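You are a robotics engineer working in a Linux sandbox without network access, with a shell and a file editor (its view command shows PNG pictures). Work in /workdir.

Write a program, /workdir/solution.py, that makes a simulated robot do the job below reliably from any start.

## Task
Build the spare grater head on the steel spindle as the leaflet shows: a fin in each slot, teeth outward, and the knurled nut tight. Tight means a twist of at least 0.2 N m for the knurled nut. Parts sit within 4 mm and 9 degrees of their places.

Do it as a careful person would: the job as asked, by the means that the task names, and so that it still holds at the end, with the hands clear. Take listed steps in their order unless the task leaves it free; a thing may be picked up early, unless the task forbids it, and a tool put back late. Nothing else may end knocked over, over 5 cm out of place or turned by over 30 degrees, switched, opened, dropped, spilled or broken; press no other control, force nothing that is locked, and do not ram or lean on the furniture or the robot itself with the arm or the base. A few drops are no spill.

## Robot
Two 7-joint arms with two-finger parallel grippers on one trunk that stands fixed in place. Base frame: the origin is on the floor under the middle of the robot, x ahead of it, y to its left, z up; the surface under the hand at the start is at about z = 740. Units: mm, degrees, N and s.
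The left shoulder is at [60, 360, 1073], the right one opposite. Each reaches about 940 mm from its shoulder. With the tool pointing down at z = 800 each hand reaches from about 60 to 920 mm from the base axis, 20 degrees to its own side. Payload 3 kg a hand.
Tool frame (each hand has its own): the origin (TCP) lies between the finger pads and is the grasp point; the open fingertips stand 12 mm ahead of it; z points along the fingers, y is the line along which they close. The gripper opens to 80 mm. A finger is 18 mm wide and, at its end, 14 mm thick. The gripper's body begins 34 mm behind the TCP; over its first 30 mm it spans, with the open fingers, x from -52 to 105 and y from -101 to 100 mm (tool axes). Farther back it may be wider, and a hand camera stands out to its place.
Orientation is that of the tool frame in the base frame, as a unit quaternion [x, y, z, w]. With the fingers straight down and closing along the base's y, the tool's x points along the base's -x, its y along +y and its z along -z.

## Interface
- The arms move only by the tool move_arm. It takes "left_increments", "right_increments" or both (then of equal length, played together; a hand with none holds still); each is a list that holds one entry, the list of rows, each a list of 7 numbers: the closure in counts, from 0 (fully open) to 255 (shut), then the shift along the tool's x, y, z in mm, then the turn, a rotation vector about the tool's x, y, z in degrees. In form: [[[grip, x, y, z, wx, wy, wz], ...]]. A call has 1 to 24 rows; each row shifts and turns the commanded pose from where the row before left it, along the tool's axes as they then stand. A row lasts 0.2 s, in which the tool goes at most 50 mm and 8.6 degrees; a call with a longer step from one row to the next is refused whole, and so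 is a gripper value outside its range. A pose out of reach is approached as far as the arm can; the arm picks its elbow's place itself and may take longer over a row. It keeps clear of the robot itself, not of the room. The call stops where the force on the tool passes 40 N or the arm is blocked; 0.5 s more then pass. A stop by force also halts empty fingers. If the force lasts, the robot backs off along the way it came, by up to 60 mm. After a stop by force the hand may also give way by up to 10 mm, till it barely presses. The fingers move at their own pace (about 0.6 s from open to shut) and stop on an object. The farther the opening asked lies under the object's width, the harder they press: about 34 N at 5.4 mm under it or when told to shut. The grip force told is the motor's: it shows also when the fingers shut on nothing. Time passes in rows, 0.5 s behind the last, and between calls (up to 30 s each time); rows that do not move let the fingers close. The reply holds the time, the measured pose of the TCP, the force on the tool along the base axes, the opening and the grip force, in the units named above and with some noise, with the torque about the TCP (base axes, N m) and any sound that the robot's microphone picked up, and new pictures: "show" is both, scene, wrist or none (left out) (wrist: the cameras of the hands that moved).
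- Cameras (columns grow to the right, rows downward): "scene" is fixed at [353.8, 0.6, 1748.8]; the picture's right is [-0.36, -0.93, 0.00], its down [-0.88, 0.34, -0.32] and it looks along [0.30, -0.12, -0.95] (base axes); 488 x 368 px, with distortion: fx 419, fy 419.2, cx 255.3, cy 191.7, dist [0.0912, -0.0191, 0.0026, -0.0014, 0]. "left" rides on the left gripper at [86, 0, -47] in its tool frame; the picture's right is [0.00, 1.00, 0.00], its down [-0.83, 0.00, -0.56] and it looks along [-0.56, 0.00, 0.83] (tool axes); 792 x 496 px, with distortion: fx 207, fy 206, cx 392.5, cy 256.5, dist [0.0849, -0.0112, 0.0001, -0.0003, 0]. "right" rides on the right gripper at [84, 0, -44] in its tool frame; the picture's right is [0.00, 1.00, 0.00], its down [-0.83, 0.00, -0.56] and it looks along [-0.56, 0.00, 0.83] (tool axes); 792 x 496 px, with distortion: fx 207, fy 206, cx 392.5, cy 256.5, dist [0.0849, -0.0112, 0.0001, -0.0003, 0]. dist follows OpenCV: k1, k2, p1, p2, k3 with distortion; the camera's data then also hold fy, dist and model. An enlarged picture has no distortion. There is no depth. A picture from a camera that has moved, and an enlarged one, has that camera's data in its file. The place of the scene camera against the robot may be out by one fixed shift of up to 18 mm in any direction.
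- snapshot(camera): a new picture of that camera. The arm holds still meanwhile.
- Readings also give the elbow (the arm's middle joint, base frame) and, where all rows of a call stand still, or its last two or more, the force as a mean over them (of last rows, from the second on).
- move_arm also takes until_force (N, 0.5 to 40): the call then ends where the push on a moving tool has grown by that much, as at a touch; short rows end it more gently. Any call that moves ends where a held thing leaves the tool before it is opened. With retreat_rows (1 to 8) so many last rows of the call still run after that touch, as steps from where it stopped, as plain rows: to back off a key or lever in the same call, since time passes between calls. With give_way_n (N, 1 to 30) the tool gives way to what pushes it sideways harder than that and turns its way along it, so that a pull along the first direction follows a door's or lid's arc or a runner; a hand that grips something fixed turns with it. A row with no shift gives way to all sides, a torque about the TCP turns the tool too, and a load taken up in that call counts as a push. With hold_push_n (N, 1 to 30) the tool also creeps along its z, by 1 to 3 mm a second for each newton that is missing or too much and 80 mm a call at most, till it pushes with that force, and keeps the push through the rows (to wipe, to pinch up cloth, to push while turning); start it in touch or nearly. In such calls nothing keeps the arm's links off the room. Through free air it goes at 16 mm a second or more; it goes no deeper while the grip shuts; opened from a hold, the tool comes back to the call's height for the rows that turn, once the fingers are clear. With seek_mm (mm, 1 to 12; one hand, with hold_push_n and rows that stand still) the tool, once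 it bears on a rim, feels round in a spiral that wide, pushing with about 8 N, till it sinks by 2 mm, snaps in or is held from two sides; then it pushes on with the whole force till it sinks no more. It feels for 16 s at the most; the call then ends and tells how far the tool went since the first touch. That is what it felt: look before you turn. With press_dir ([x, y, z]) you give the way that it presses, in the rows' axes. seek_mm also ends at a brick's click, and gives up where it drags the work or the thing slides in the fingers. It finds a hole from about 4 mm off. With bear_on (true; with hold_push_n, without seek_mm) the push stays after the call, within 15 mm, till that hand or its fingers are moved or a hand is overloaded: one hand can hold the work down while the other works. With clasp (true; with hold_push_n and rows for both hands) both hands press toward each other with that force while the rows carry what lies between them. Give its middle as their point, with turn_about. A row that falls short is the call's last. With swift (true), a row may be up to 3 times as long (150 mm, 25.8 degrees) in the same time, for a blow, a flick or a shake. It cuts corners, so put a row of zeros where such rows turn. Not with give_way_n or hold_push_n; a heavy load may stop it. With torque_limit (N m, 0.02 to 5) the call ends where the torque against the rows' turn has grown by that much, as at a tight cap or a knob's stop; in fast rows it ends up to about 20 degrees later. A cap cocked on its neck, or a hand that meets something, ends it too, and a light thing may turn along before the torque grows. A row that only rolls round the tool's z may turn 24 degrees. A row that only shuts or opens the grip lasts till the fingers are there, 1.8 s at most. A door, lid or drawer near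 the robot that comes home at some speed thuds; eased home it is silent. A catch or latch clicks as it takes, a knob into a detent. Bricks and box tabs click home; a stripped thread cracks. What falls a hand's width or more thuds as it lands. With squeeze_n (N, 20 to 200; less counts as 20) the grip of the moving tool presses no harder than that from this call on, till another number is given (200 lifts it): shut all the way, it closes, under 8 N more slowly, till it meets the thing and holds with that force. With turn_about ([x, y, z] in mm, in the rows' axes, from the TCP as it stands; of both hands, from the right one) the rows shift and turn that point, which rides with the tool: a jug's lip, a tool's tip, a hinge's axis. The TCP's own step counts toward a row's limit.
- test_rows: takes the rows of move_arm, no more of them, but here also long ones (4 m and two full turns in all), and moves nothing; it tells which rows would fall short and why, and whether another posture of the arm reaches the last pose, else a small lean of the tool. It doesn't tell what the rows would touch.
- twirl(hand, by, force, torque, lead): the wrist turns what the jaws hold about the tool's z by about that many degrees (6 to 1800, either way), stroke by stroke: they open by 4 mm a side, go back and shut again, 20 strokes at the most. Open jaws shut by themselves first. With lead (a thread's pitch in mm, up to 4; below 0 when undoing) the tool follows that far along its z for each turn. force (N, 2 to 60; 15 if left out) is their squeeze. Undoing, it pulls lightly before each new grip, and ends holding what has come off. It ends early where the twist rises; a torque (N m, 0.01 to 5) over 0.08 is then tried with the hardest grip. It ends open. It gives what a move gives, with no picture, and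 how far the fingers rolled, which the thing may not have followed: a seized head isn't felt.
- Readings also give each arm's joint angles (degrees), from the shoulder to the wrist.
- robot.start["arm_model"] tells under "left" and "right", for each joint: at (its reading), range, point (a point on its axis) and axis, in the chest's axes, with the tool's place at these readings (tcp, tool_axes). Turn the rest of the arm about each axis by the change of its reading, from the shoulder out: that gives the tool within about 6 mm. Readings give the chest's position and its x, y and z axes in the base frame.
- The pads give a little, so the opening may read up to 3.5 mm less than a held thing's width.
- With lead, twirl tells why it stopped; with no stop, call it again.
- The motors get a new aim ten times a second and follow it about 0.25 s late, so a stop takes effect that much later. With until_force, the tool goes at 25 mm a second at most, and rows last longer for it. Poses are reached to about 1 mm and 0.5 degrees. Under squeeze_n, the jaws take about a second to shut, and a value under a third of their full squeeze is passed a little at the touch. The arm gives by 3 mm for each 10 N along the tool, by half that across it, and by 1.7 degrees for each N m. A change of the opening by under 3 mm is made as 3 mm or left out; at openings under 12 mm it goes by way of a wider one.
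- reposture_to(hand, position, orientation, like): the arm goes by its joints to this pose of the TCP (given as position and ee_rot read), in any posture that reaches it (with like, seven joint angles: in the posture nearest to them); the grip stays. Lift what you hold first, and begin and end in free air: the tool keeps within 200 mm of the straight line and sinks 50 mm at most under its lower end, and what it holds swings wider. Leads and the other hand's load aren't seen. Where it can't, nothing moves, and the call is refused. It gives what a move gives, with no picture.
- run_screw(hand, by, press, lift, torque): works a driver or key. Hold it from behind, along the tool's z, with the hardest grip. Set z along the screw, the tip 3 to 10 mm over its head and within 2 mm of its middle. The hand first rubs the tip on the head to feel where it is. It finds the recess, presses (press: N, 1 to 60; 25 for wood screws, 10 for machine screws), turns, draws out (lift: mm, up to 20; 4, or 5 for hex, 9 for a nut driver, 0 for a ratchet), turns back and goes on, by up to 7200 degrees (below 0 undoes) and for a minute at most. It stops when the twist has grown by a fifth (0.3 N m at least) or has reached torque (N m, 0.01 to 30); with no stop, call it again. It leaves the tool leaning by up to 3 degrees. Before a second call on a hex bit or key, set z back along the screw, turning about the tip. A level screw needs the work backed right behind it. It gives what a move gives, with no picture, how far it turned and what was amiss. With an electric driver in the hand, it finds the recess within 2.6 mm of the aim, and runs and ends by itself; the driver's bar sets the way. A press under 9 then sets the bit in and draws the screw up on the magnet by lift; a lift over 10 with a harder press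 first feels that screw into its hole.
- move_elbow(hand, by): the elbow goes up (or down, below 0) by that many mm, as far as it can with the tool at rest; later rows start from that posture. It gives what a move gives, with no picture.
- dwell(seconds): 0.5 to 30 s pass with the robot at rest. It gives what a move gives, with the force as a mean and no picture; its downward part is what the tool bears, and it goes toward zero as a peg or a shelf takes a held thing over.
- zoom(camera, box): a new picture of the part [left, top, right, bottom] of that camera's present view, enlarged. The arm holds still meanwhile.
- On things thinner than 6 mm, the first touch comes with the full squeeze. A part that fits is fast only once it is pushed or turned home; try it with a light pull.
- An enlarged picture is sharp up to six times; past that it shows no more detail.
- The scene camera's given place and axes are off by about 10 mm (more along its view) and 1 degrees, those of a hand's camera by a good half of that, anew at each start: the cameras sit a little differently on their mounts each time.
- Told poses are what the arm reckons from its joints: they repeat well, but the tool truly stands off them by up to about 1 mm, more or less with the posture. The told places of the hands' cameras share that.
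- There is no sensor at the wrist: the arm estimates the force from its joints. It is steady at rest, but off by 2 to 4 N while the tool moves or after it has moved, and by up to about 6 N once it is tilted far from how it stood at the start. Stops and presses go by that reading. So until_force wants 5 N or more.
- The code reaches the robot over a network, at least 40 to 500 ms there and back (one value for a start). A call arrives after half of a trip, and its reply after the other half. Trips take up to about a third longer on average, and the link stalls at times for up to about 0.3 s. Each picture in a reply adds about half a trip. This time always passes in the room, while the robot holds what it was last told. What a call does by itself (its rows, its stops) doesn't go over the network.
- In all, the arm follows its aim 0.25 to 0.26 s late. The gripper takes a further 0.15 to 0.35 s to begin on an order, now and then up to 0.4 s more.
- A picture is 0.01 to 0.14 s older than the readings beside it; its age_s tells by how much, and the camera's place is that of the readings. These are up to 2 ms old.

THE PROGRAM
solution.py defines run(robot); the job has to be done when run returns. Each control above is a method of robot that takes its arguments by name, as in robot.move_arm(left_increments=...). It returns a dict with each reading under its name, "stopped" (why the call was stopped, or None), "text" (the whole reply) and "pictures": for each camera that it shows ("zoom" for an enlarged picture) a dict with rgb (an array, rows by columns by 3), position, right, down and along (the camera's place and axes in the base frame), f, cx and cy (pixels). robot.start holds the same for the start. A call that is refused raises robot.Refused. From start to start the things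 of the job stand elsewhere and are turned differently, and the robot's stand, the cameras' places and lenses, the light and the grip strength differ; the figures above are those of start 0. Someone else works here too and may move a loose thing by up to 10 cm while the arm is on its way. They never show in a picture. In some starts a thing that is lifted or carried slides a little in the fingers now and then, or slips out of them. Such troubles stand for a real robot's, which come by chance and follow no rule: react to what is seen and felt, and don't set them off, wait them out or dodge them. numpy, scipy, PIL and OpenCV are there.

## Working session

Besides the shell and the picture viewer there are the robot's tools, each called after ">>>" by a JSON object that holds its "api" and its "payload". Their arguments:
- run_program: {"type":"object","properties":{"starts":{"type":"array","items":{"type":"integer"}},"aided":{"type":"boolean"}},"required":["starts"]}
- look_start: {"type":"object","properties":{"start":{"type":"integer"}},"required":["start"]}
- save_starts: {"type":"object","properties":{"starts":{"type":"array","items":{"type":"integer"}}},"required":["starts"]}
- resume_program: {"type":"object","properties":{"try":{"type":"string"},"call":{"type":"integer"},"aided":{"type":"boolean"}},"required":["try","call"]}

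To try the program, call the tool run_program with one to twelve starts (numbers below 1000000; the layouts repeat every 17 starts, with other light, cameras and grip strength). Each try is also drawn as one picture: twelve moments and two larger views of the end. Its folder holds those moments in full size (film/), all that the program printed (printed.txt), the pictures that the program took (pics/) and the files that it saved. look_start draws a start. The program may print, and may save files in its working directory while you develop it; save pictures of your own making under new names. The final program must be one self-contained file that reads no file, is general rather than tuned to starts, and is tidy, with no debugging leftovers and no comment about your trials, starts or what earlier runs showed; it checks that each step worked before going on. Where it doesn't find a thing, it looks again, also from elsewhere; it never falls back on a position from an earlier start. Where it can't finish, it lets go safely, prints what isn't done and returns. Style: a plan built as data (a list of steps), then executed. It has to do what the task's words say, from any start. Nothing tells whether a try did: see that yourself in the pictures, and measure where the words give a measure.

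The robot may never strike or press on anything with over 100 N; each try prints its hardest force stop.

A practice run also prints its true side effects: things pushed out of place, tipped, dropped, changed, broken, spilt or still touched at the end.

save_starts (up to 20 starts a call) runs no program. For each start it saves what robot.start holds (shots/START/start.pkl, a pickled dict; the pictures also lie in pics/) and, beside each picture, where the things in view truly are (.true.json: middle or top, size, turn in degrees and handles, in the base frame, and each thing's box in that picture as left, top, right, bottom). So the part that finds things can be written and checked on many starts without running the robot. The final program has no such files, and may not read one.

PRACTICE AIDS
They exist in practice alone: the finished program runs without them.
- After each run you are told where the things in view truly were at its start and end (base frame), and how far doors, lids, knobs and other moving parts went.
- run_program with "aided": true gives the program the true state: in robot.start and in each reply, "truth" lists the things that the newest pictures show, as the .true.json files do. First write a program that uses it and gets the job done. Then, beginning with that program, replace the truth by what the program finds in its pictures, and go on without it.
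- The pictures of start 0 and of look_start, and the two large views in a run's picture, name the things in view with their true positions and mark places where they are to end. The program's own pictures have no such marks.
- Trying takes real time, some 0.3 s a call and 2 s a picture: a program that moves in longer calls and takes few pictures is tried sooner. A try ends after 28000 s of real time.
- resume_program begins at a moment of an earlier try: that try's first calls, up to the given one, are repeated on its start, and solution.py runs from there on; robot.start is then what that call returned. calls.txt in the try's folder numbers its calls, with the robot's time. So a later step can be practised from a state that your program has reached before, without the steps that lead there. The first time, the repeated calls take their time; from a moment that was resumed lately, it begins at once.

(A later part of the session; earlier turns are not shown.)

```bash
cd /workdir; ls; ls dev dev/src; wc -l dev/src/*; cat dev/src/a_geometry.py dev/src/b_hand.py dev/src/c_shapes.py
```

```text
__pycache__
dev
pics
runs
shots
solution.py
start0
tmp
dev:
base.py
base2.py
build.sh
collect.py
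ed.py
fit0.py
layouts.py
lib.py
mont.py
pics.py
rec.py
show.sh
src
sum.py
t1.py
t10.py
t11.py
t12.py
t13.py
t14.py
t15.py
t16.py
t17.py
t2.py
t3.py
t4.py
t5.py
t6.py
t7.py
t8.py
t9.py
x_drop.py
x_head.py
x_pinch.py

dev/src:
a_geometry.py
b_hand.py
c_shapes.py
d_fit.py
e_map.py
f_bench.py
g_cell.py
h_job.py
   92 dev/src/a_geometry.py
  250 dev/src/b_hand.py
  100 dev/src/c_shapes.py
   99 dev/src/d_fit.py
  147 dev/src/e_map.py
  113 dev/src/f_bench.py
  115 dev/src/g_cell.py
  422 dev/src/h_job.py
 1338 total
"""Builds the spare grater head on the steel spindle, guided by the two hand cameras.

Lengths are in mm and angles in degrees.  A tool pose is [x, y, z, yaw, lean]: at yaw 0 the
camera is on the robot's side of the fingers, and a positive lean raises the camera.
"""
from contextlib import suppress
from copy import copy
from dataclasses import dataclass
from functools import cached_property
from itertools import product

import cv2
import numpy as np
from scipy.optimize import least_squares
from scipy.spatial.transform import Rotation


class Trouble(Exception):
    """Something did not go as planned; the step may be tried again."""


class NoWay(Trouble):
    """No pose was found that is both clear and in reach."""


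# ---------------------------------------------------------------- geometry

def frame(place=(0, 0, 0), yaw=0.0, pitch=0.0):
    T = np.eye(4)
    cy, sy, cp, sp = (f(np.radians(a)) for a in (yaw, pitch) for f in (np.cos, np.sin))
    T[:3, :3] = [[cy * cp, -sy, cy * sp], [sy * cp, cy, sy * sp], [-sp, 0, cp]]
    T[:3, 3] = place
    return T


def frame_of(axes, place):
    u, _, vt = np.linalg.svd(axes)
    T = frame(place)
    T[:3, :3] = u @ vt
    return T


def nudge(step):
    """The frame of a shift followed by a rotation vector."""
    T = frame(step[:3])
    T[:3, :3] = cv2.Rodrigues(np.radians(step[3:6]))[0]
    return T


def inverse(T):
    return np.linalg.inv(T)


def carry(T, points):
    return np.asarray(points, float) @ T[:3, :3].T + T[:3, 3]


def tool_frame(pose):
    return frame(pose[:3], pose[3], 180 + pose[4])


def yaw_of(T):
    return np.degrees(np.arctan2(-T[0, 1], T[1, 1]))


def heading(yaw):
    return frame(yaw=yaw)[:3, 0]


def bearing(vector):
    return np.degrees(np.arctan2(vector[1], vector[0]))


def wrap(angle, period=360.0):
    return (angle + period / 2) % period - period / 2


def raised(pose, by):
    return pose + [0, 0, by, 0, 0]


def lattice(low, high, spacing=8.0):
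    """Points that fill a box."""
    axes = [np.linspace(a, b, int(np.ceil((b - a) / spacing)) + 1) for a, b in zip(low, high)]
    return np.stack(np.meshgrid(*axes), -1).reshape(-1, 3)


def pose_for(point, in_tool, yaw, lean):
    """The tool pose that brings a point of the tool frame to a point of the room."""
    return np.r_[point - carry(tool_frame([0, 0, 0, yaw, lean]), in_tool), yaw, lean]


# ---------------------------------------------------------------- cameras and arms

def camera_frame(picture):
    return frame_of(np.stack([picture[k] for k in ('right', 'down', 'along')], 1), picture['position'])


class Lens:
    def __init__(self, picture):
        self.size = np.array(picture['rgb'].shape[1::-1])
        self.focal = np.array([picture['f'], picture.get('fy', picture['f'])])
        self.centre = np.array([picture['cx'], picture['cy']])
        self.distortion = np.array(picture.get('dist', np.zeros(5)), float)

    def pixels(self, points):
        """Where points of the camera frame show; points behind the camera land far outside."""
        xy = points[..., :2] / np.maximum(points[..., 2:], 1e-3)
        if self.distortion.any():
            k1, k2, p1, p2, _ = self.distortion
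            x, y = xy[..., 0], xy[..., 1]
            r2 = np.minimum(x * x + y * y, 5.0)
            scale = 1 + k1 * r2 + k2 * r2 * r2 + 2 * (p1 * y + p2 * x)
            xy = np.stack([x * scale + p2 * r2, y * scale + p1 * r2], -1)
        return xy * self.focal + self.centre

    def rays(self, pixels):
        xy = (pixels - self.centre) / self.focal
        for _ in range(12):
            rays = np.concatenate([xy, np.ones_like(xy[..., :1])], -1)
            xy = xy + 0.8 * (pixels - self.pixels(rays)) / self.focal
        return rays

    def inside(self, pixels, border=0):
        return ((pixels >= border) & (pixels <= self.size - 1 - border)).all(-1)


class View:
    """A picture of a hand camera, with the place of the tool when it was taken."""

    def __init__(self, hand, picture):
        self.hand = hand
        self.rgb = picture['rgb']
        self.lens = Lens(picture)
        self.tool = camera_frame(picture) @ inverse(hand.told_mount)
        self.opening = hand.opening
        self.shade = cv2.GaussianBlur(np.sqrt(self.rgb.astype(np.float32) * 255), (0, 0), 1.1)

    @cached_property
    def edge_tensor(self):
        """At half size: the edges' doubled angles as vectors, of length one where they are strong."""
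        small = cv2.GaussianBlur(self.shade, (0, 0), 1.3)[::2, ::2]
        gy, gx = np.gradient(small, axis=(0, 1))
        tensor = np.stack([(gx * gx - gy * gy).sum(2), 2 * (gx * gy).sum(2)], 2)
        return tensor / ((gx * gx + gy * gy).sum(2, keepdims=True) + 30)

    @property
    def camera(self):
        return self.tool @ self.hand.mount

    def pixels(self, points):
        return self.lens.pixels(carry(inverse(self.camera), points))

    def on_level(self, pixels, z):
        """Where the lines of sight through these pixels meet a level plane."""
        rays = self.lens.rays(np.asarray(pixels, float)) @ self.camera[:3, :3].T
        eye = self.camera[:3, 3]
        return eye + rays * (z - eye[2]) / np.minimum(rays[..., 2:], -1e-3)


def finger_points(opening, closed):
    """Points of the tool frame that the fingers sweep as they shut."""
    one = np.vstack([lattice((-7, closed / 2, 12), (7, opening / 2 + 14, 12), 4),
                     lattice((-9, closed / 2, -6), (9, opening / 2 + 14, 10), 4),
                     lattice((-10, closed / 2, -34), (10, opening / 2 + 26, -14))])
    return np.vstack([one, one * [1, -1, 1]])


FLANGE = (0, 0, -207)
BALL = np.array([p for p in lattice([-1] * 3, [1] * 3, 0.2) if p @ p < 1.01 and p[2] < 0.01])
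BODY = np.vstack([lattice((-24, -102, -100), (24, 102, -34)), lattice((-52, -21, -85), (-24, 21, -45)),
                  *(50 * BALL[BALL[:, 2] > -0.01] - [0, 0, z] for z in range(105, 260, 20))])


class Hand:
    ROW_SHIFT, ROW_TURN, MOST_ROWS = 45.0, 8.0, 24

    def __init__(self, robot, side):
        self.robot, self.side = robot, side
        self.reading = robot.start
        picture = robot.start['pictures'].get(side) or robot.snapshot(camera=side)['pictures'][side]
        self.lens = Lens(picture)
        self.told_mount = inverse(self.tool) @ camera_frame(picture)
        self.mount = self.told_mount
        self.shoulder = np.add(robot.start['chest position'], robot.start['arm_model'][side]['point'][0])
        self.roll_range = robot.start['arm_model'][side]['range'][6]
        self.outward = np.sign(self.shoulder[1])
        self.grip = 0
        self.hold = None
        self.pad_views = []
        self.pose = np.zeros(5)
        self.resync()

    @property
    def tool(self):
        return frame_of(Rotation.from_quat(self.reading[self.side + '_ee_rot']).as_matrix(),
                        self.reading[self.side + '_position'])

    @property
    def opening(self):
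        return self.reading[self.side + '_opening']

    def wrist(self, pose):
        """The middle of the wrist and the angle of its last joint, for an elbow that is up."""
        tool = tool_frame(pose)
        flange = carry(tool, FLANGE)
        x, y, _ = (self.shoulder + [0, 0, 200] - flange) @ tool[:3, :3]
        upright = bearing(pose[:3] - self.shoulder) - pose[3]
        return flange + 88 * tool[:3, :2] @ (x, y) / np.hypot(x, y), upright + wrap(bearing((x, -y)) - upright)

    def bend(self, pose):
        """By how much the tool points down from the forearm.  Near nothing, the wrist may turn over."""
        arm = self.wrist(pose)[0] - self.shoulder
        out, stretch = heading(bearing(arm)), np.linalg.norm(arm)
        slope = np.arccos(min(1, (stretch ** 2 + 393 ** 2 - 327 ** 2) / (2 * 393 * stretch))) - np.arcsin(arm[2] / stretch)
        along = tool_frame(pose)[:3, 2]
        return np.degrees(np.arctan2(-along[2], along @ out) - slope) - 12

    def strain(self, pose):
        """How near a pose is to the arm's limits; it is out of reach above one."""
        wrist, roll = self.wrist(pose)
        low, high = self.roll_range
        stretch = np.linalg.norm(wrist - self.shoulder)
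        return max(stretch / 717, 260 / stretch, 1 - self.bend(pose) / 150, abs(2 * roll - low - high) / (high - low - 12))

    def yaws(self, point, step, first=0.0):
        """Of the yaws so many degrees apart, those that the last joint may allow at a point."""
        low, high = bearing(point - self.shoulder) - np.flip(self.roll_range)
        return np.arange(low + (first - low) % step, high, step)

    def outline(self, pose, extra):
        """Points of the room that the hand and the forearm take up, with further ones of the tool frame."""
        eye = self.mount[:3, 3]
        camera = np.vstack([eye + lattice((-16, -16, -20), (20, 16, 14)), np.linspace((28, 0, -103), eye, 10)])
        wrist = self.wrist(pose)[0]
        forearm = [70 * BALL + wrist + share * (self.shoulder + [0, 0, 100] - wrist) for share in (0, 0.15, 0.3)]
        return np.vstack([carry(tool_frame(pose), np.vstack([BODY, camera, extra])), *forearm])

    def can_follow(self, poses):
        frames = [tool_frame(p) for a, b in zip([self.pose, *poses], poses)
                  for p in np.linspace(a, b, 2 + int(np.linalg.norm((b - a)[3:]) / 30))[1:]]
        self.verdict = self.robot.test_rows(**{self.side + '_increments': [self.rows(frames)]})['text']
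        return 'every row is in reach' in self.verdict

    @property
    def measured_pose(self):
        tool = self.tool
        yaw = self.pose[3] + wrap(yaw_of(tool) - self.pose[3])
        return np.r_[tool[:3, 3], yaw, np.degrees(np.arctan2(-tool[:3, 2] @ heading(yaw), -tool[2, 2]))]

    def resync(self):
        """Takes the measured pose as the commanded one, as the robot does after a stop."""
        self.aim, self.pose = self.tool, self.measured_pose

    def rows(self, frames):
        steps = [inverse(a) @ b for a, b in zip([self.aim] + frames, frames)]
        return [[self.grip, *map(float, T[:3, 3]),
                 *map(float, Rotation.from_matrix(T[:3, :3]).as_rotvec(degrees=True))] for T in steps]

    def send(self, rows, **options):
        """Plays rows.  Tells what cut them short, if anything did."""
        self.reading = self.robot.move_arm(**{self.side + '_increments': [rows]}, **options)
        if 'left the tool' in (self.reading['stopped'] or ''):
            log('SLIP', getattr(self.hold.thing, 'name', 'fin') if self.hold else None, self.tool[:3, 3], self.reading['clock'])  #DEV
            self.hold = None
            raise Trouble(f'what the {self.side} hand held has slipped out')
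        return self.reading['stopped'] or next((key for key in self.reading if 'out of reach' in key), None)

    def move(self, goal, shift=ROW_SHIFT, **options):
        """Goes straight to a pose.  Tells what cut the way short, if anything did."""
        span = goal - self.pose
        count = max(np.linalg.norm(span[:3]) / shift, np.linalg.norm(span[3:]) / self.ROW_TURN, 1)
        poses = np.linspace(self.pose, goal, int(np.ceil(count)) + 1)[1:]
        for first in range(0, len(poses), self.MOST_ROWS):
            batch = poses[first:first + self.MOST_ROWS]
            hindrance = self.send(self.rows([tool_frame(pose) for pose in batch]), **options)
            if hindrance:
                return hindrance
            self.aim, self.pose = tool_frame(batch[-1]), batch[-1]
        return None

    def go(self, goal, shift=ROW_SHIFT):
        hindrance = self.move(goal, shift)
        if hindrance:
            self.resync()
            raise Trouble(f'the {self.side} arm was held up ({hindrance})')

    def settle(self, pose, point=(0, 0, 0), swing=1.5):
        """Brings a point of the tool to where this pose has it.

        The joints stick on very short moves, so each correction comes in anew from above and aside.
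        """
        aim = pose
        for _ in range(4):
            self.go(aim + [0, swing, 3, 0, 0], shift=12)
            self.go(aim, shift=1.5)
            miss = carry(tool_frame(pose), point) - carry(self.tool, point)
            log('   settle', miss)  #DEV
            if np.hypot(*miss[:2]) < 0.25:
                break
            aim = aim + [*miss, 0, 0]

    def sink(self, by, shift=2.0):
        """Goes down by so much, or till it touches something.  Tells whether it went all the way."""
        hindrance = self.move(raised(self.pose, -by), shift, until_force=6)
        if hindrance:
            self.pose = raised(self.pose, self.tool[2, 3] - self.pose[2])
            self.aim = tool_frame(self.pose)
        return not hindrance

    def rise(self, by, shift=ROW_SHIFT):
        self.go(raised(self.pose, by), shift)

    def raise_elbow(self):
        """Lifts the elbow if it has drifted to one side."""
        aside = heading(bearing(self.pose[:3] - self.shoulder) + 90) @ (self.reading[self.side + '_elbow'] - self.shoulder)
        if abs(aside) > 50:
            self.reading = self.robot.move_elbow(hand=self.side, by=200)
            self.resync()
            log('elbow', aside, heading(bearing(self.pose[:3] - self.shoulder) + 90) @ (self.reading[self.side + '_elbow'] - self.shoulder))  #DEV

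    def jaws(self, opening):
        self.grip = int(round(255 * (1 - opening / 80)))
        self.send([[self.grip, 0, 0, 0, 0, 0, 0]])

    def release(self, opening):
        self.jaws(opening)
        self.hold = None

    def snapshot(self):
        return View(self, self.robot.snapshot(camera=self.side)['pictures'][self.side])

    def zoom(self, points):
        """An enlarged picture that holds these points of the room."""
        pixels = self.lens.pixels(carry(inverse(self.tool @ self.mount), points))
        low, high = pixels.min(0), pixels.max(0)
        size = self.lens.size * np.clip(((high - low + 6) / self.lens.size).max(), 1 / 6, 0.9)
        corner = np.clip((low + high - size) / 2, 0, self.lens.size - 1 - size)
        box = [int(v) for v in (*corner, *(corner + size))]
        return View(self, self.robot.zoom(camera=self.side, box=box)['pictures']['zoom'])


# ---------------------------------------------------------------- shapes
# A shape gives the edges that an eye sees of it: rows of a point and the edge's direction.

def line(a, b, spacing=1.5):
    a, b = np.array(a, float), np.array(b, float)
    count = max(2, int(np.linalg.norm(b - a) / spacing))
    points = a + (np.arange(count)[:, None] + 0.5) / count * (b - a)
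    return np.hstack([points, np.tile((b - a) / np.linalg.norm(b - a), (count, 1))])


def ring(radius, z):
    a = np.linspace(0, 2 * np.pi, int(18 + 3 * radius), endpoint=False)
    return np.stack([radius * np.cos(a), radius * np.sin(a), z + 0 * a, -np.sin(a), np.cos(a), 0 * a], 1)


def path(corners, spacing=1.5):
    return np.vstack([line(a, b, spacing) for a, b in zip(corners, corners[1:])])


def rectangle(half_x, half_y, z, spacing=1.5):
    return path([(i * half_x, j * half_y, z) for i, j in ((1, 1), (-1, 1), (-1, -1), (1, -1), (1, 1))], spacing)


def moved(T, edges):
    return np.hstack([carry(T, edges[:, :3]), edges[:, 3:] @ T[:3, :3].T])


class Turned:
    """A body of revolution about z: its (radius, z) profile from the bottom up, and further edges."""

    def __init__(self, profile, *marks):
        self.profile = np.array(profile, float)
        self.marks = marks
        self.radius, self.height = self.profile.max(0)

    def flanks(self, eye):
        for (r0, z0), (r1, z1) in zip(self.profile, self.profile[1:]):
            if z1 - z0 > 2:
                cosine = (r0 + (r1 - r0) / (z1 - z0) * (eye[2] - z0)) / np.hypot(*eye[:2])
                for side in (-1, 1) if abs(cosine) < 1 else ():
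                    out = heading(bearing(eye) + side * np.degrees(np.arccos(cosine)))
                    yield line(r0 * out + [0, 0, z0], r1 * out + [0, 0, z1])

    def edges(self, eye):
        edges = np.vstack([*(ring(r, z) for r, z in self.profile), *self.flanks(eye), *self.marks])
        sight = eye - edges[:, :3]
        steps = np.arange(1.0, 90.0, 1.5)[:, None, None]
        x, y, z = (edges[:, :3] + steps * sight / np.linalg.norm(sight, axis=1, keepdims=True)).T
        radius = np.interp(z, self.profile[:, 1], self.profile[:, 0], left=0, right=0)
        return edges[~(np.hypot(x, y) < radius - 0.15).any(1)]


class Flat:
    """A shape whose edges are the same from wherever it is seen."""

    def __init__(self, *marks):
        self.marks = np.vstack(marks)

    def edges(self, eye):
        return self.marks


def pads(opening):
    """The sharp edges of both finger pads, in the tool frame."""
    edges = np.vstack([line((-8.7, 2.5, -6.6), (-8.7, 7.5, -6.6), 0.5), line((-6, 8.02, -7), (7, 8.02, -7)),
                       line((8.77, 9.4, -6), (8.77, 9.4, 6), 0.8), line((6.75, 7.5, 10.1), (6.75, 2.5, 10.1), 0.5)])
    edges[:, 1] += opening / 2
    shape = Flat(edges, edges * [1, -1, 1, 1, -1, 1])
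    shape.on_fingers = True
    return shape


SLOT_EDGES = path([(14, 1.23, 14), (23.7, 1.23, 14), (23.7, -1.23, 14), (14, -1.23, 14)])
STAND_SHAPE = Turned([(13.9, 11.6), (13.9, 43.9), (4.5, 44), (4.5, 64), (12, 64.05), (12, 68.1)], rectangle(39.95, 39.95, 10.6, 3))
PLATE_SHAPE = Turned([(29.05, 0), (29.05, 4)], ring(7.5, 4))
HUB_SHAPE = Turned([(27.95, 0.4), (27.8, 14)], rectangle(5.57, 5.57, 14), *(moved(frame(yaw=a), SLOT_EDGES) for a in range(0, 360, 45)))
CAP_SHAPE = Turned([(20.5, 0), (20.5, 11.9), (12, 18)], ring(3.2, 18))
WASHER_SHAPE = Turned([(11, 0), (11, 2.5)], ring(3.35, 2.5))
NUT_SHAPE = Turned([(7.5, 0), (7.5, 4.2), (13.5, 4.25), (13.5, 15.5)])

FIN_OUTLINE = np.array([(13, 0), (13, 10.4), (17.5, 10.5), (20, 13.3), (22.5, 16.5), (24.2, 20.2), (25.4, 24), (25.8, 28.3),
                        (25.4, 32.3), (24.4, 36.3), (22.6, 40), (20.5, 43.5), (17.3, 46.3), (13.8, 48.5), (10, 49.5),
                        (5, 50), (5, 56), (0, 56)])
HOLDER_EDGES = np.vstack([rectangle(24.8, 154.8, 14, 2), line((25, -155, 0.3), (25, 155, 0.3), 2)])


def fin_shape(lowest):
    """A fin seen from its toothed side, down to that height.  Its origin is the foot of its spine."""
    sides = [path(np.insert(FIN_OUTLINE, 1, y, axis=1)) for y in (-0.75, 0.75)]
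    ends = [line((u, -0.4, v), (u, 0.4, v), 0.08) for u, v in FIN_OUTLINE[[0, -1]]]
    edges = np.vstack(sides + ends)
    return Flat(edges[edges[:, 2] >= lowest])


def spindle_shape(lowest):
    """The spindle down to that height above the table."""
    thread = [(2.9, max(lowest, 134.05)), (2.9, 157), (2, 158)]
    return Turned([(4.8, lowest), (4.8, 134)] + thread if lowest < 134 else thread)
```

```bash
cd /workdir; cat dev/src/d_fit.py dev/src/e_map.py dev/src/f_bench.py
```

```text
# ---------------------------------------------------------------- fitting shapes to pictures

class Sight:
    """The edges of a shape as one picture should show them, and the edges found near them."""

    def __init__(self, view, shape, seen_as):
        self.view = view
        edges = shape.edges(inverse(seen_as)[:3, 3])
        points = carry(seen_as, edges[:, :3])
        pixels = view.lens.pixels(points)
        along = view.lens.pixels(carry(seen_as, edges[:, :3] + 0.1 * edges[:, 3:])) - pixels
        shown = view.lens.inside(pixels, 4)
        if not getattr(shape, 'on_fingers', False):
            shown &= ~behind_fingers(view, points)
        self.points, self.pixels = edges[shown, :3], pixels[shown]
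        self.along = along[shown] / np.linalg.norm(along[shown], axis=1, keepdims=True)
        self.across = self.along[:, ::-1] * [1, -1]
        if len(self.points) < 12:
            raise Trouble('a thing is out of view')

    def hunt(self, reach):
        """The shift of the whole outline, up to so many pixels, that lies best on edges; and how well."""
        tensor = self.view.edge_tensor
        steps = np.arange(-(reach // 2), reach // 2 + 1, dtype=int)
        every = slice(None, None, len(self.points) // 200 + 1)
        u, v = np.rint(self.pixels[every] / 2).astype(int).T
        nx, ny = self.across[every].T
        rows = np.clip(v + steps[:, None, None], 0, tensor.shape[0] - 1)
        columns = np.clip(u + steps[None, :, None], 0, tensor.shape[1] - 1)
        weights = np.stack([nx * nx - ny * ny, 2 * nx * ny], 1).astype(np.float32)
        score = np.einsum('abnk,nk->ab', tensor[rows, columns], weights) / len(u)
        row, column = np.unravel_index(score.argmax(), score.shape)
        return 2.0 * np.array([steps[column], steps[row]]), score.max()

    def match(self, reach, shift=0.0):
        """Finds the sharpest edge across each point, rather a near one than a far one."""
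        offsets = np.arange(-reach - 2, reach + 2.1, 0.5)
        grid = (self.pixels + shift)[:, None] + offsets[:, None] * self.across[:, None]
        strips = [(grid + t * self.along[:, None]).astype(np.float32) for t in (-2, 0, 2)]
        profile = np.mean([cv2.remap(self.view.shade, g, None, cv2.INTER_LINEAR, borderMode=cv2.BORDER_REPLICATE)
                           for g in strips], 0)
        slope = np.linalg.norm(profile[:, 4:] - profile[:, :-4], axis=2)
        peak = (slope[:, 1:-1] >= slope[:, :-2]) & (slope[:, 1:-1] >= slope[:, 2:])
        best = (slope[:, 1:-1] * peak * np.exp(-0.5 * (offsets[3:-3] / reach) ** 2)).argmax(1)
        each = np.arange(len(best))
        before, at, after = (slope[each, best + k] for k in range(3))
        fine = np.clip(0.25 * (before - after) / np.minimum(before - 2 * at + after, -1e-6), -0.5, 0.5)
        self.found = self.pixels + shift + (offsets[best + 3] + fine)[:, None] * self.across
        self.weight = peak[each, best] * np.clip((at - 2) / 8, 0, 1)

    def misses(self, seen_as):
        return ((self.view.lens.pixels(carry(seen_as, self.points)) - self.found) * self.across).sum(1)


def behind_fingers(view, points):
    """Which points of the camera frame the fingers or the gripper's body hide."""
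    eye, points = view.hand.mount[:3, 3], carry(view.hand.mount, points)
    hidden = np.zeros(len(points), bool)
    for x in (20, 10, 5, 0, -5, -10):
        share = (eye[0] - x) / np.maximum(eye[0] - points[:, 0], 1e-6)
        _, y, z = (eye + share[:, None] * (points - eye)).T
        out = abs(y) - view.opening / 2
        finger = (x < 15) & (z < 12.6) & (out > -0.4) & (out < 15.5 + np.clip(-6 - z, 0, 13))
        hidden |= (share < 1) & (finger | (z < -33) & (abs(y) < 106))
    return hidden


def fit(scene, start, spread, hunt=0, reaches=(8, 5, 3)):
    """Adjusts numbers till the shapes of a scene lie on the edges of their pictures.

    scene(numbers) lists (view, shape, the shape's frame in the camera frame); spread tells how far
    each number may be from its start.  Gives the numbers and the least share of edges found.
    """
    start, spread = np.array(start, float), np.array(spread, float)
    numbers = start
    for stage, reach in enumerate(reaches):
        sights = [Sight(*entry) for entry in scene(numbers)]
        for sight in sights:
            sight.match(reach, sight.hunt(hunt)[0] if hunt and not stage else 0.0)

        def residuals(scaled):
            misses = np.concatenate([s.weight * s.misses(entry[2]) for s, entry in zip(sights, scene(start + scaled * spread))])
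            soft = reach / 4 if stage else 10.0
            return np.r_[np.sign(misses) * soft * np.sqrt(np.log1p((misses / soft) ** 2)) / 2, scaled]

        numbers = start + spread * least_squares(residuals, (numbers - start) / spread, max_nfev=25, xtol=1e-4).x
    shares = [np.mean((abs(s.misses(entry[2])) < 1.5) & (s.weight > 0.25)) for s, entry in zip(sights, scene(numbers))]
    return numbers, min(shares)


def measure(views, shape, guess, spread, hunt=30):
    """Where an upright shape stands, and the share of its edges that show there."""
    def scene(numbers):
        return [(view, shape, inverse(view.camera) @ frame(numbers[:3], numbers[3])) for view in views]

    numbers, share = fit(scene, [*guess[:3, 3], yaw_of(guess)], spread, hunt)
    return frame(numbers[:3], numbers[3]), share


# ---------------------------------------------------------------- the table from above

CELL, CORNER, CELLS = 2.0, np.array([250.0, -640.0]), (400, 540)
GRID = CORNER + CELL * np.stack(np.indices(CELLS), -1)

# log(red / green) and log(blue / green), counted from the table's own
COLOURS = {'table': (0, 0), 'blue': (-0.11, 0.62), 'gold': (0.47, -0.56), 'red': (1.19, 0.1),
           'pine': (0.45, -0.16), 'walnut': (0.62, -0.06), 'white': (0.3, 0.15)}


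def chroma(rgb):
    logs = np.log(rgb.astype(np.float32) + 8)
    return logs[..., [0, 2]] - logs[..., [1]]


def box(half_x, half_y, x=0.0):
    return np.array([(x + i * half_x, j * half_y, 0) for i, j in ((1, 1), (-1, 1), (-1, -1), (1, -1))], float)


def disc(radius):
    return ring(radius, 0)[:, :3]


def cells_of(points):
    return tuple(np.clip(np.rint((points[..., :2] - CORNER) / CELL).astype(int), 0, np.subtract(CELLS, 1)).T)


def paint(image, points, value, corner=CORNER):
    cells = np.rint((points[:, 1::-1] - corner[::-1]) / CELL * 16).astype(np.int32)
    return cv2.fillConvexPoly(image, cv2.convexHull(cells), value, shift=4)


def kernel(radius):
    steps = np.arange(-int(radius / CELL), int(radius / CELL) + 1)
    return (np.hypot(steps, steps[:, None]) <= radius / CELL + 0.3).astype(np.uint8)


def patches(mask):
    """A mask without its specks and gaps."""
    mask = cv2.morphologyEx(mask.astype(np.uint8), cv2.MORPH_OPEN, np.ones((2, 2), np.uint8))
    return cv2.morphologyEx(mask, cv2.MORPH_CLOSE, kernel(16)) > 0


class TopView:
    """A wide picture laid out on the table, with a colour name's index for each cell."""

    def __init__(self, view, table):
        self.eye, self.level = view.camera[:3, 3], table + 10
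        points = carry(inverse(view.camera), np.dstack([GRID, np.full(CELLS, self.level)]).reshape(-1, 3))
        pixels = view.lens.pixels(points).reshape(*CELLS, 2).astype(np.float32)
        hidden = cv2.dilate(behind_fingers(view, points).reshape(CELLS).astype(np.uint8), kernel(2))
        self.seen = cv2.erode((view.lens.inside(pixels) & (hidden == 0)).astype(np.uint8), kernel(8)) > 0
        rgb = cv2.GaussianBlur(cv2.remap(view.rgb, pixels, None, cv2.INTER_LINEAR, borderMode=cv2.BORDER_REPLICATE), (0, 0), 0.7)
        tint = chroma(rgb)
        tint -= np.median(tint[self.seen & (tint[..., 0] < -0.1) & (tint[..., 1] < 0.1)], 0)
        self.colour = np.argmin([((tint - c) ** 2).sum(-1) for c in COLOURS.values()], 0)
        light = np.log(rgb.mean(-1) + 8)
        self.busy = (self.colour > 0) | (abs(light - cv2.GaussianBlur(light, (0, 0), 3)) > 0.1)
        self.bare = (self.seen & ~patches(self.busy)).astype(np.uint8)

    def empty_at(self, z):
        """The cells where a line of sight to the bare table passes at this height."""
        stretch = (self.eye[2] - self.level) / (self.eye[2] - z)
        shift = (1 - stretch) * (self.eye[1::-1] - CORNER[::-1]) / CELL
        return cv2.warpAffine(self.bare, np.c_[stretch * np.eye(2), shift], CELLS[::-1], flags=cv2.WARP_INVERSE_MAP) > 0

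    def past(self, blocks, margin):
        """The cells that are seen and not covered by these blocks."""
        covered = np.zeros(CELLS, np.uint8)
        for foot, top in blocks:
            stretch = (self.eye[2] - self.level) / max(self.eye[2] - top, 50)
            paint(covered, np.vstack([foot, self.eye + (foot - self.eye) * stretch]), 1)
        return self.seen & (cv2.dilate(covered, kernel(margin)) == 0)


def colour_share(tops, names):
    """For each cell, the share of the pictures that show one of these colours there."""
    wanted = [list(COLOURS).index(name) for name in names]
    count = sum(top.seen & np.isin(top.colour, wanted) for top in tops)
    return (count / np.maximum(sum(top.seen for top in tops), 1)).astype(np.float32)


def table_top(tops):
    """The cells beyond the table's near edge."""
    cloth = cv2.erode((colour_share(tops, ['table']) > 0.9).astype(np.uint8), kernel(6))
    return np.logical_or.accumulate(cloth, 0)


def likely_places(tops, outline, colours, yaws=(0,)):
    """The frames where a patch of this outline and these colours stands out, the best first.

    The first colour is the thing's own; in the others it may show where it shines.
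    """
    own = 0.4 * (colour_share(tops, colours[:1]) > 0.3) + 0.6 * colour_share(tops, colours)
    foreign = colour_share(tops, [*colours, 'white'])
    half = int(np.linalg.norm(outline, axis=1).max() / CELL) + 9
    scores = []
    for yaw in yaws:
        patch = paint(np.zeros((2 * half + 1,) * 2, np.uint8), carry(frame(yaw=yaw), outline), 1, -np.full(2, half * CELL))
        band = cv2.dilate(patch, kernel(14)) - cv2.dilate(patch, kernel(4))
        scores.append(cv2.filter2D(own, -1, patch / patch.sum()) - cv2.filter2D(foreign, -1, band / band.sum()))
    best, turn = np.max(scores, 0), np.argmax(scores, 0)
    peaks = np.argwhere(table_top(tops) & (best > 0.2) & (best >= cv2.dilate(best, kernel(20))))
    log('  peaks', colours[0], sorted({round(float(best[tuple(p)]), 2) for p in peaks})[::-1][:3])  #DEV
    return [frame((*GRID[i, j], 0), yaws[turn[i, j]]) for i, j in sorted(peaks, key=lambda p: -best[tuple(p)])]


def clutter_heights(tops, blocks, stand):
    """A height for each cell that is neither bare table nor a known block.

    Things count as rising away from the robot as the leaflets do, unless a camera sees past them.
    All but the leaflets, which are white and behind the spindle's stand, count as a cup's height taller.
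    """
    table = stand[2, 3]
    seen = [top.past(blocks, 18) for top in tops]
    busy = patches(np.any([top.busy & s for top, s in zip(tops, seen)], 0))
    white = patches(np.any([(top.colour == list(COLOURS).index('white')) & s for top, s in zip(tops, seen)], 0))
    paper = white & (GRID[..., 0] > stand[0, 3] + 40)
    extra = np.where(cv2.dilate(paper.astype(np.uint8), kernel(16)), 4, 60)
    rows = np.arange(CELLS[0])[:, None]
    busy &= (rows > 50) | np.logical_or.accumulate(~busy, 0)
    depth = CELL * (rows - np.maximum.accumulate(np.where(busy, -200, rows), 0))
    heights = busy * np.minimum(extra + 1.75 * depth, 300)
    for height in range(10, 130, 10):
        empty = np.any([top.empty_at(table + height) for top in tops], 0)
        heights[empty] = np.minimum(heights, np.maximum(extra, height))[empty]
    return (table + heights).astype(np.float32)


class Heights:
    """How high things stand on the table, widened by each of several margins."""
    MARGINS = (2, 4, 6, 10, 16)

    def __init__(self, clutter, blocks):
        heights = clutter
        for foot, top in blocks:
            heights = np.maximum(heights, paint(np.zeros(CELLS, np.float32), foot, float(top)))
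        self.widened = np.stack([cv2.dilate(heights, kernel(m)) + m / 4 for m in self.MARGINS], -1)

    def lift_needed(self, points):
        """For each margin, by how much the points have to rise to be clear."""
        return (self.widened[cells_of(points)] - points[:, 2:]).max(0)

    def clearance(self, points):
        return max([m for m, lift in zip(self.MARGINS, self.lift_needed(points)) if lift <= 0], default=0)


# ---------------------------------------------------------------- the things of the job

@dataclass(frozen=True)
class Part:
    """A round part that goes on the spindle.  Heights are those of its underside above the table."""
    name: str
    shape: Turned
    colours: tuple
    lies_at: float      # where it is found
    seat: float         # where it ends
    let_go: float       # the lowest that the hand can take it
    toe: float          # how far the fingertips stay above its underside
    leans: tuple        # of the tool, with which it can go on the spindle
    keyed: bool = False


PLATE = Part('brass plate', PLATE_SHAPE, ('gold', 'pine'), 18, 68, 78, -6, (38, 44))
HUB = Part('slotted hub', HUB_SHAPE, ('blue',), 0, 72, 81, 3.5, (38, 44), keyed=True)
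CAP = Part('nose cap', CAP_SHAPE, ('blue',), 0, 128, 128, 2.5, (0, 10, 20, 30))
WASHER = Part('red washer', WASHER_SHAPE, ('red',), 18, 146, 152, -4.5, (0, 10, 20, 30, 38, 44))
NUT = Part('knurled nut', NUT_SHAPE, ('gold', 'pine'), 0, 148, 154, 3.5, (0,))
PARTS = (PLATE, HUB, CAP, WASHER, NUT)

TIP = 158.0                                 # the spindle's end above the table
FIN_IN_HUB = frame((10, 0, 4))
SLOT_ANGLES = (0, 90, 180, 270, 45, 135, 225, 315)
HOLDER_SLOTS = [frame((-6.5, y, 4)) for y in range(-133, 134, 38)]
FIXTURES = {'holder': (box(25, 155), ('pine',), range(90, 270, 2), 14),
            'stand': (box(40, 40), ('pine',), range(-45, 45, 5), 12),
            'rest': (box(75, 40), ('walnut', 'gold', 'red'), range(-90, 90, 4), 8),
            'drain disc': (disc(46), ('white',), (0,), 31)}


class Bench:
    """What is known of the table: where things are, and how far the head is built."""

    def __init__(self):
        self.table = 740.0
        self.places = {}            # the frames of the fixtures and of the parts that lie about
        self.mounted = []
        self.fins = list(range(len(HOLDER_SLOTS)))
        self.filled = []
        self.hub = None             # its frame once it is on the spindle
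        self.clutter = None
        self.surveys = 0

    def read(self, views):
        """Finds the things in wide pictures."""
        tops = [TopView(view, self.table) for view in views]
        self.places = {name: self.places[name] for name in ('stand',) if name in self.places}
        for name, (outline, colours, yaws, _) in FIXTURES.items():
            if name not in self.places:
                self.adopt(name, likely_places(tops, outline, colours, yaws), 0)
        if 'stand' not in self.places:
            raise Trouble('the spindle is not to be seen')
        for part in PARTS:
            if part not in self.mounted:
                self.adopt(part, likely_places(tops, disc(part.shape.radius), part.colours), part.lies_at)
        self.clutter = clutter_heights(tops, self.blocks(), self.places['stand'])

    def adopt(self, thing, candidates, height):
        """Takes the best place for a thing that no other has taken."""
        taken = np.zeros(CELLS, np.uint8)
        for foot, _ in self.blocks(without=['rest'] * (height > 0)):
            paint(taken, foot, 1)
        for place in candidates:
            if not cv2.dilate(taken, kernel(6))[cells_of(place[:, 3])]:
                self.places[thing] = frame((0, 0, self.table + height)) @ place
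                return

    def place_of(self, thing):
        if thing not in self.places:
            raise Trouble(f'the {getattr(thing, "name", thing)} is not to be seen')
        return self.places[thing]

    def fingers_fit(self, part, yaw):
        """The washer lies on a bar along its rest; the fingers have to straddle that."""
        return part is not WASHER or abs(wrap(yaw - yaw_of(self.place_of('rest')), 180)) < 28

    def blocks(self, without=()):
        """The known things as (footprint, top)."""
        shapes = {name: [(outline, top)] for name, (outline, _, _, top) in FIXTURES.items()}
        shapes.update({part: [(disc(part.shape.radius + 1), part.shape.height + 4 * (part is NUT))] for part in PARTS})
        shapes['stand'] += [(box(16, 68), 7), (disc(14), 68)]
        if 'spindle' not in without:
            shapes['stand'] += [(disc(5), TIP), *((disc(p.shape.radius), p.seat + p.shape.height + 4) for p in self.mounted)]
            shapes['stand'] += [(disc(radius), top) for radius, top in ((37, 116), (31, 126), (24, 133)) if self.filled]
        if 'fins' not in without:
            shapes['holder'] += [(carry(HOLDER_SLOTS[fin], box(14, 2, 13)), 60) for fin in self.fins]
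        return [(carry(place, outline), place[2, 3] + top) for thing, place in self.places.items()
                if thing not in without for outline, top in shapes[thing]]

    def heights(self, without=()):
        return Heights(self.clutter, self.blocks(without))

    def foreseen(self, part):
        """The bench as it will be when this part's turn has come."""
        later = copy(self)
        later.mounted = PARTS[:PARTS.index(part)]
        later.places = {thing: place for thing, place in self.places.items() if thing not in later.mounted}
        if HUB in later.mounted:
            later.fins, later.filled = [], SLOT_ANGLES
        return later

    def free_spots(self):
        """Places on the near part of the table, those with the most room round them first."""
        bare = self.heights().widened[..., 0] < self.table + 3
        room = cv2.distanceTransform(bare.astype(np.uint8), cv2.DIST_L2, 5)
        near = max(420, self.places['stand'][0, 3] - 320)
        spots = lattice((near, -330, self.table), (near + 240, 90, self.table), 30)
        return sorted(spots, key=lambda spot: -room[cells_of(spot)])[:8]
```

```bash
cd /workdir; cat dev/src/g_cell.py
```

```text
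# ---------------------------------------------------------------- moving about

@dataclass
class Hold:
    """How a thing sits in a hand: its origin in the tool frame, the lean that makes it upright,
    and its yaw less the tool's."""
    thing: object
    numbers: np.ndarray
    bulk: np.ndarray

    @classmethod
    def of(cls, thing, pose, place, bulk):
        x, _, z = carry(inverse(tool_frame(pose)), place[:3, 3])
        return cls(thing, np.array([x, 0, z, pose[4], yaw_of(place) - pose[3]]), bulk)

    @staticmethod
    def frame_for(numbers):
        return frame(numbers[:3], 0, -180 - numbers[3]) @ frame(yaw=numbers[4])

    @property
    def frame(self):
        return self.frame_for(self.numbers)

    @property
    def points(self):
        return carry(self.frame, self.bulk)

    def pose(self, origin, yaw):
        return pose_for(origin, self.numbers[:3], yaw, self.numbers[3])


@dataclass
class Way:
    """A way to do something: the hand travels to the first pose and goes straight to the others."""
    hand: Hand
    poses: list
    fingers: np.ndarray
    rank: float = 0
    thing: object = None


class Cell:
    """Both hands and the table.  One hand works at a time; the other waits at its side."""
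    WAITING = {'right': np.array([470.0, -330, 1100, 0, 0]), 'left': np.array([470.0, 370, 1100, 0, 0])}
    EASY_REACH = (500.0, 620.0)

    def __init__(self, robot):
        self.robot = robot
        self.hands = [Hand(robot, side) for side in ('right', 'left')]
        self.bench = Bench()

    def drawn_in(self, hand, pose):
        """The pose shifted so that the wrist is at an easy distance from the shoulder."""
        out = (carry(tool_frame(pose), FLANGE) - hand.shoulder) * [1, 1, 0]
        reach = np.linalg.norm(out)
        return pose + [*(out * (np.clip(reach, *self.EASY_REACH) / reach - 1)), 0, 0]

    def route(self, hand, goal):
        """Poses that lead up, over everything and down to a goal.  Large turns are made at an easy reach."""
        stops = [hand.pose, goal]
        turn = np.linalg.norm((goal - hand.pose)[3:])
        if turn > 30:
            stops[1:1] = [self.drawn_in(hand, pose) for pose in np.linspace(hand.pose, goal, 2 + int(turn / 70))]
        level = 1060
        if self.bench.clutter is not None:
            heights = self.bench.heights()
            extra = finger_points(hand.opening, hand.opening)
            extra = np.vstack([extra, hand.hold.points]) if hand.hold else extra
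            level = 10 + max(pose[2] + heights.lift_needed(hand.outline(pose, extra))[3]
                             for a, b in zip(stops, stops[1:])
                             for pose in np.linspace(a, b, 2 + int(np.linalg.norm((b - a) * [1, 1, 0, 2, 2]) / 25)))
        poses = [hand.pose, *(raised(pose, max(0, level - pose[2])) for pose in stops), goal]
        return [b for a, b in zip(poses, poses[1:]) if np.linalg.norm(b - a) > 0.01]

    def follow(self, hand, goal):
        for leg, pose in enumerate(self.route(hand, goal)):
            if leg:
                hand.raise_elbow()
            hand.go(pose)

    def park(self, hand):
        if np.linalg.norm(hand.pose - self.WAITING[hand.side]) > 10:
            self.follow(hand, self.WAITING[hand.side])

    def other(self, hand):
        return self.hands[hand is self.hands[0]]

    def travel(self, hand, goal):
        self.park(self.other(hand))
        self.follow(hand, goal)
        log('at', hand.side, goal, hand.reading[hand.side + '_joint angles'], hand.reading['clock'])  #DEV

    def clearance(self, way, heights):
        """The room left round the hand all along a way; none if it is out of reach."""
        hand = way.hand
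        if max(map(hand.strain, way.poses)) > 1:
            return 0
        points = np.vstack([hand.outline(pose, way.fingers) for pose in way.poses])
        ahead, aside, above = (points - self.WAITING[self.other(hand).side][:3]).T
        return 0 if ((ahead < 130) & (aside * hand.outward < 125) & (above > -60)).any() else heights.clearance(points)

    def choose(self, ways, heights, what):
        """The best of these ways that is clear and that the arm can follow."""
        rated = [(self.clearance(way, heights), way) for way in ways]
        rated = sorted((entry for entry in rated if entry[0]), key=lambda entry: (
            -min(entry[0], 6), entry[1].rank, max(0.8, *map(entry[1].hand.strain, entry[1].poses)) - entry[0] / 200))
        for _, way in rated[:15]:
            self.park(self.other(way.hand))
            if way.hand.can_follow(self.route(way.hand, way.poses[0]) + way.poses[1:]):
                log('chose', what, way.hand.side, way.poses[-1], 'clear', _, 'of', len(rated), 'strain', max(map(way.hand.strain, way.poses)))  #DEV
                return way
            log('  rejected', way.hand.side, way.poses[-1], way.hand.verdict)  #DEV
        raise NoWay(f'there is no clear way to {what}')
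```

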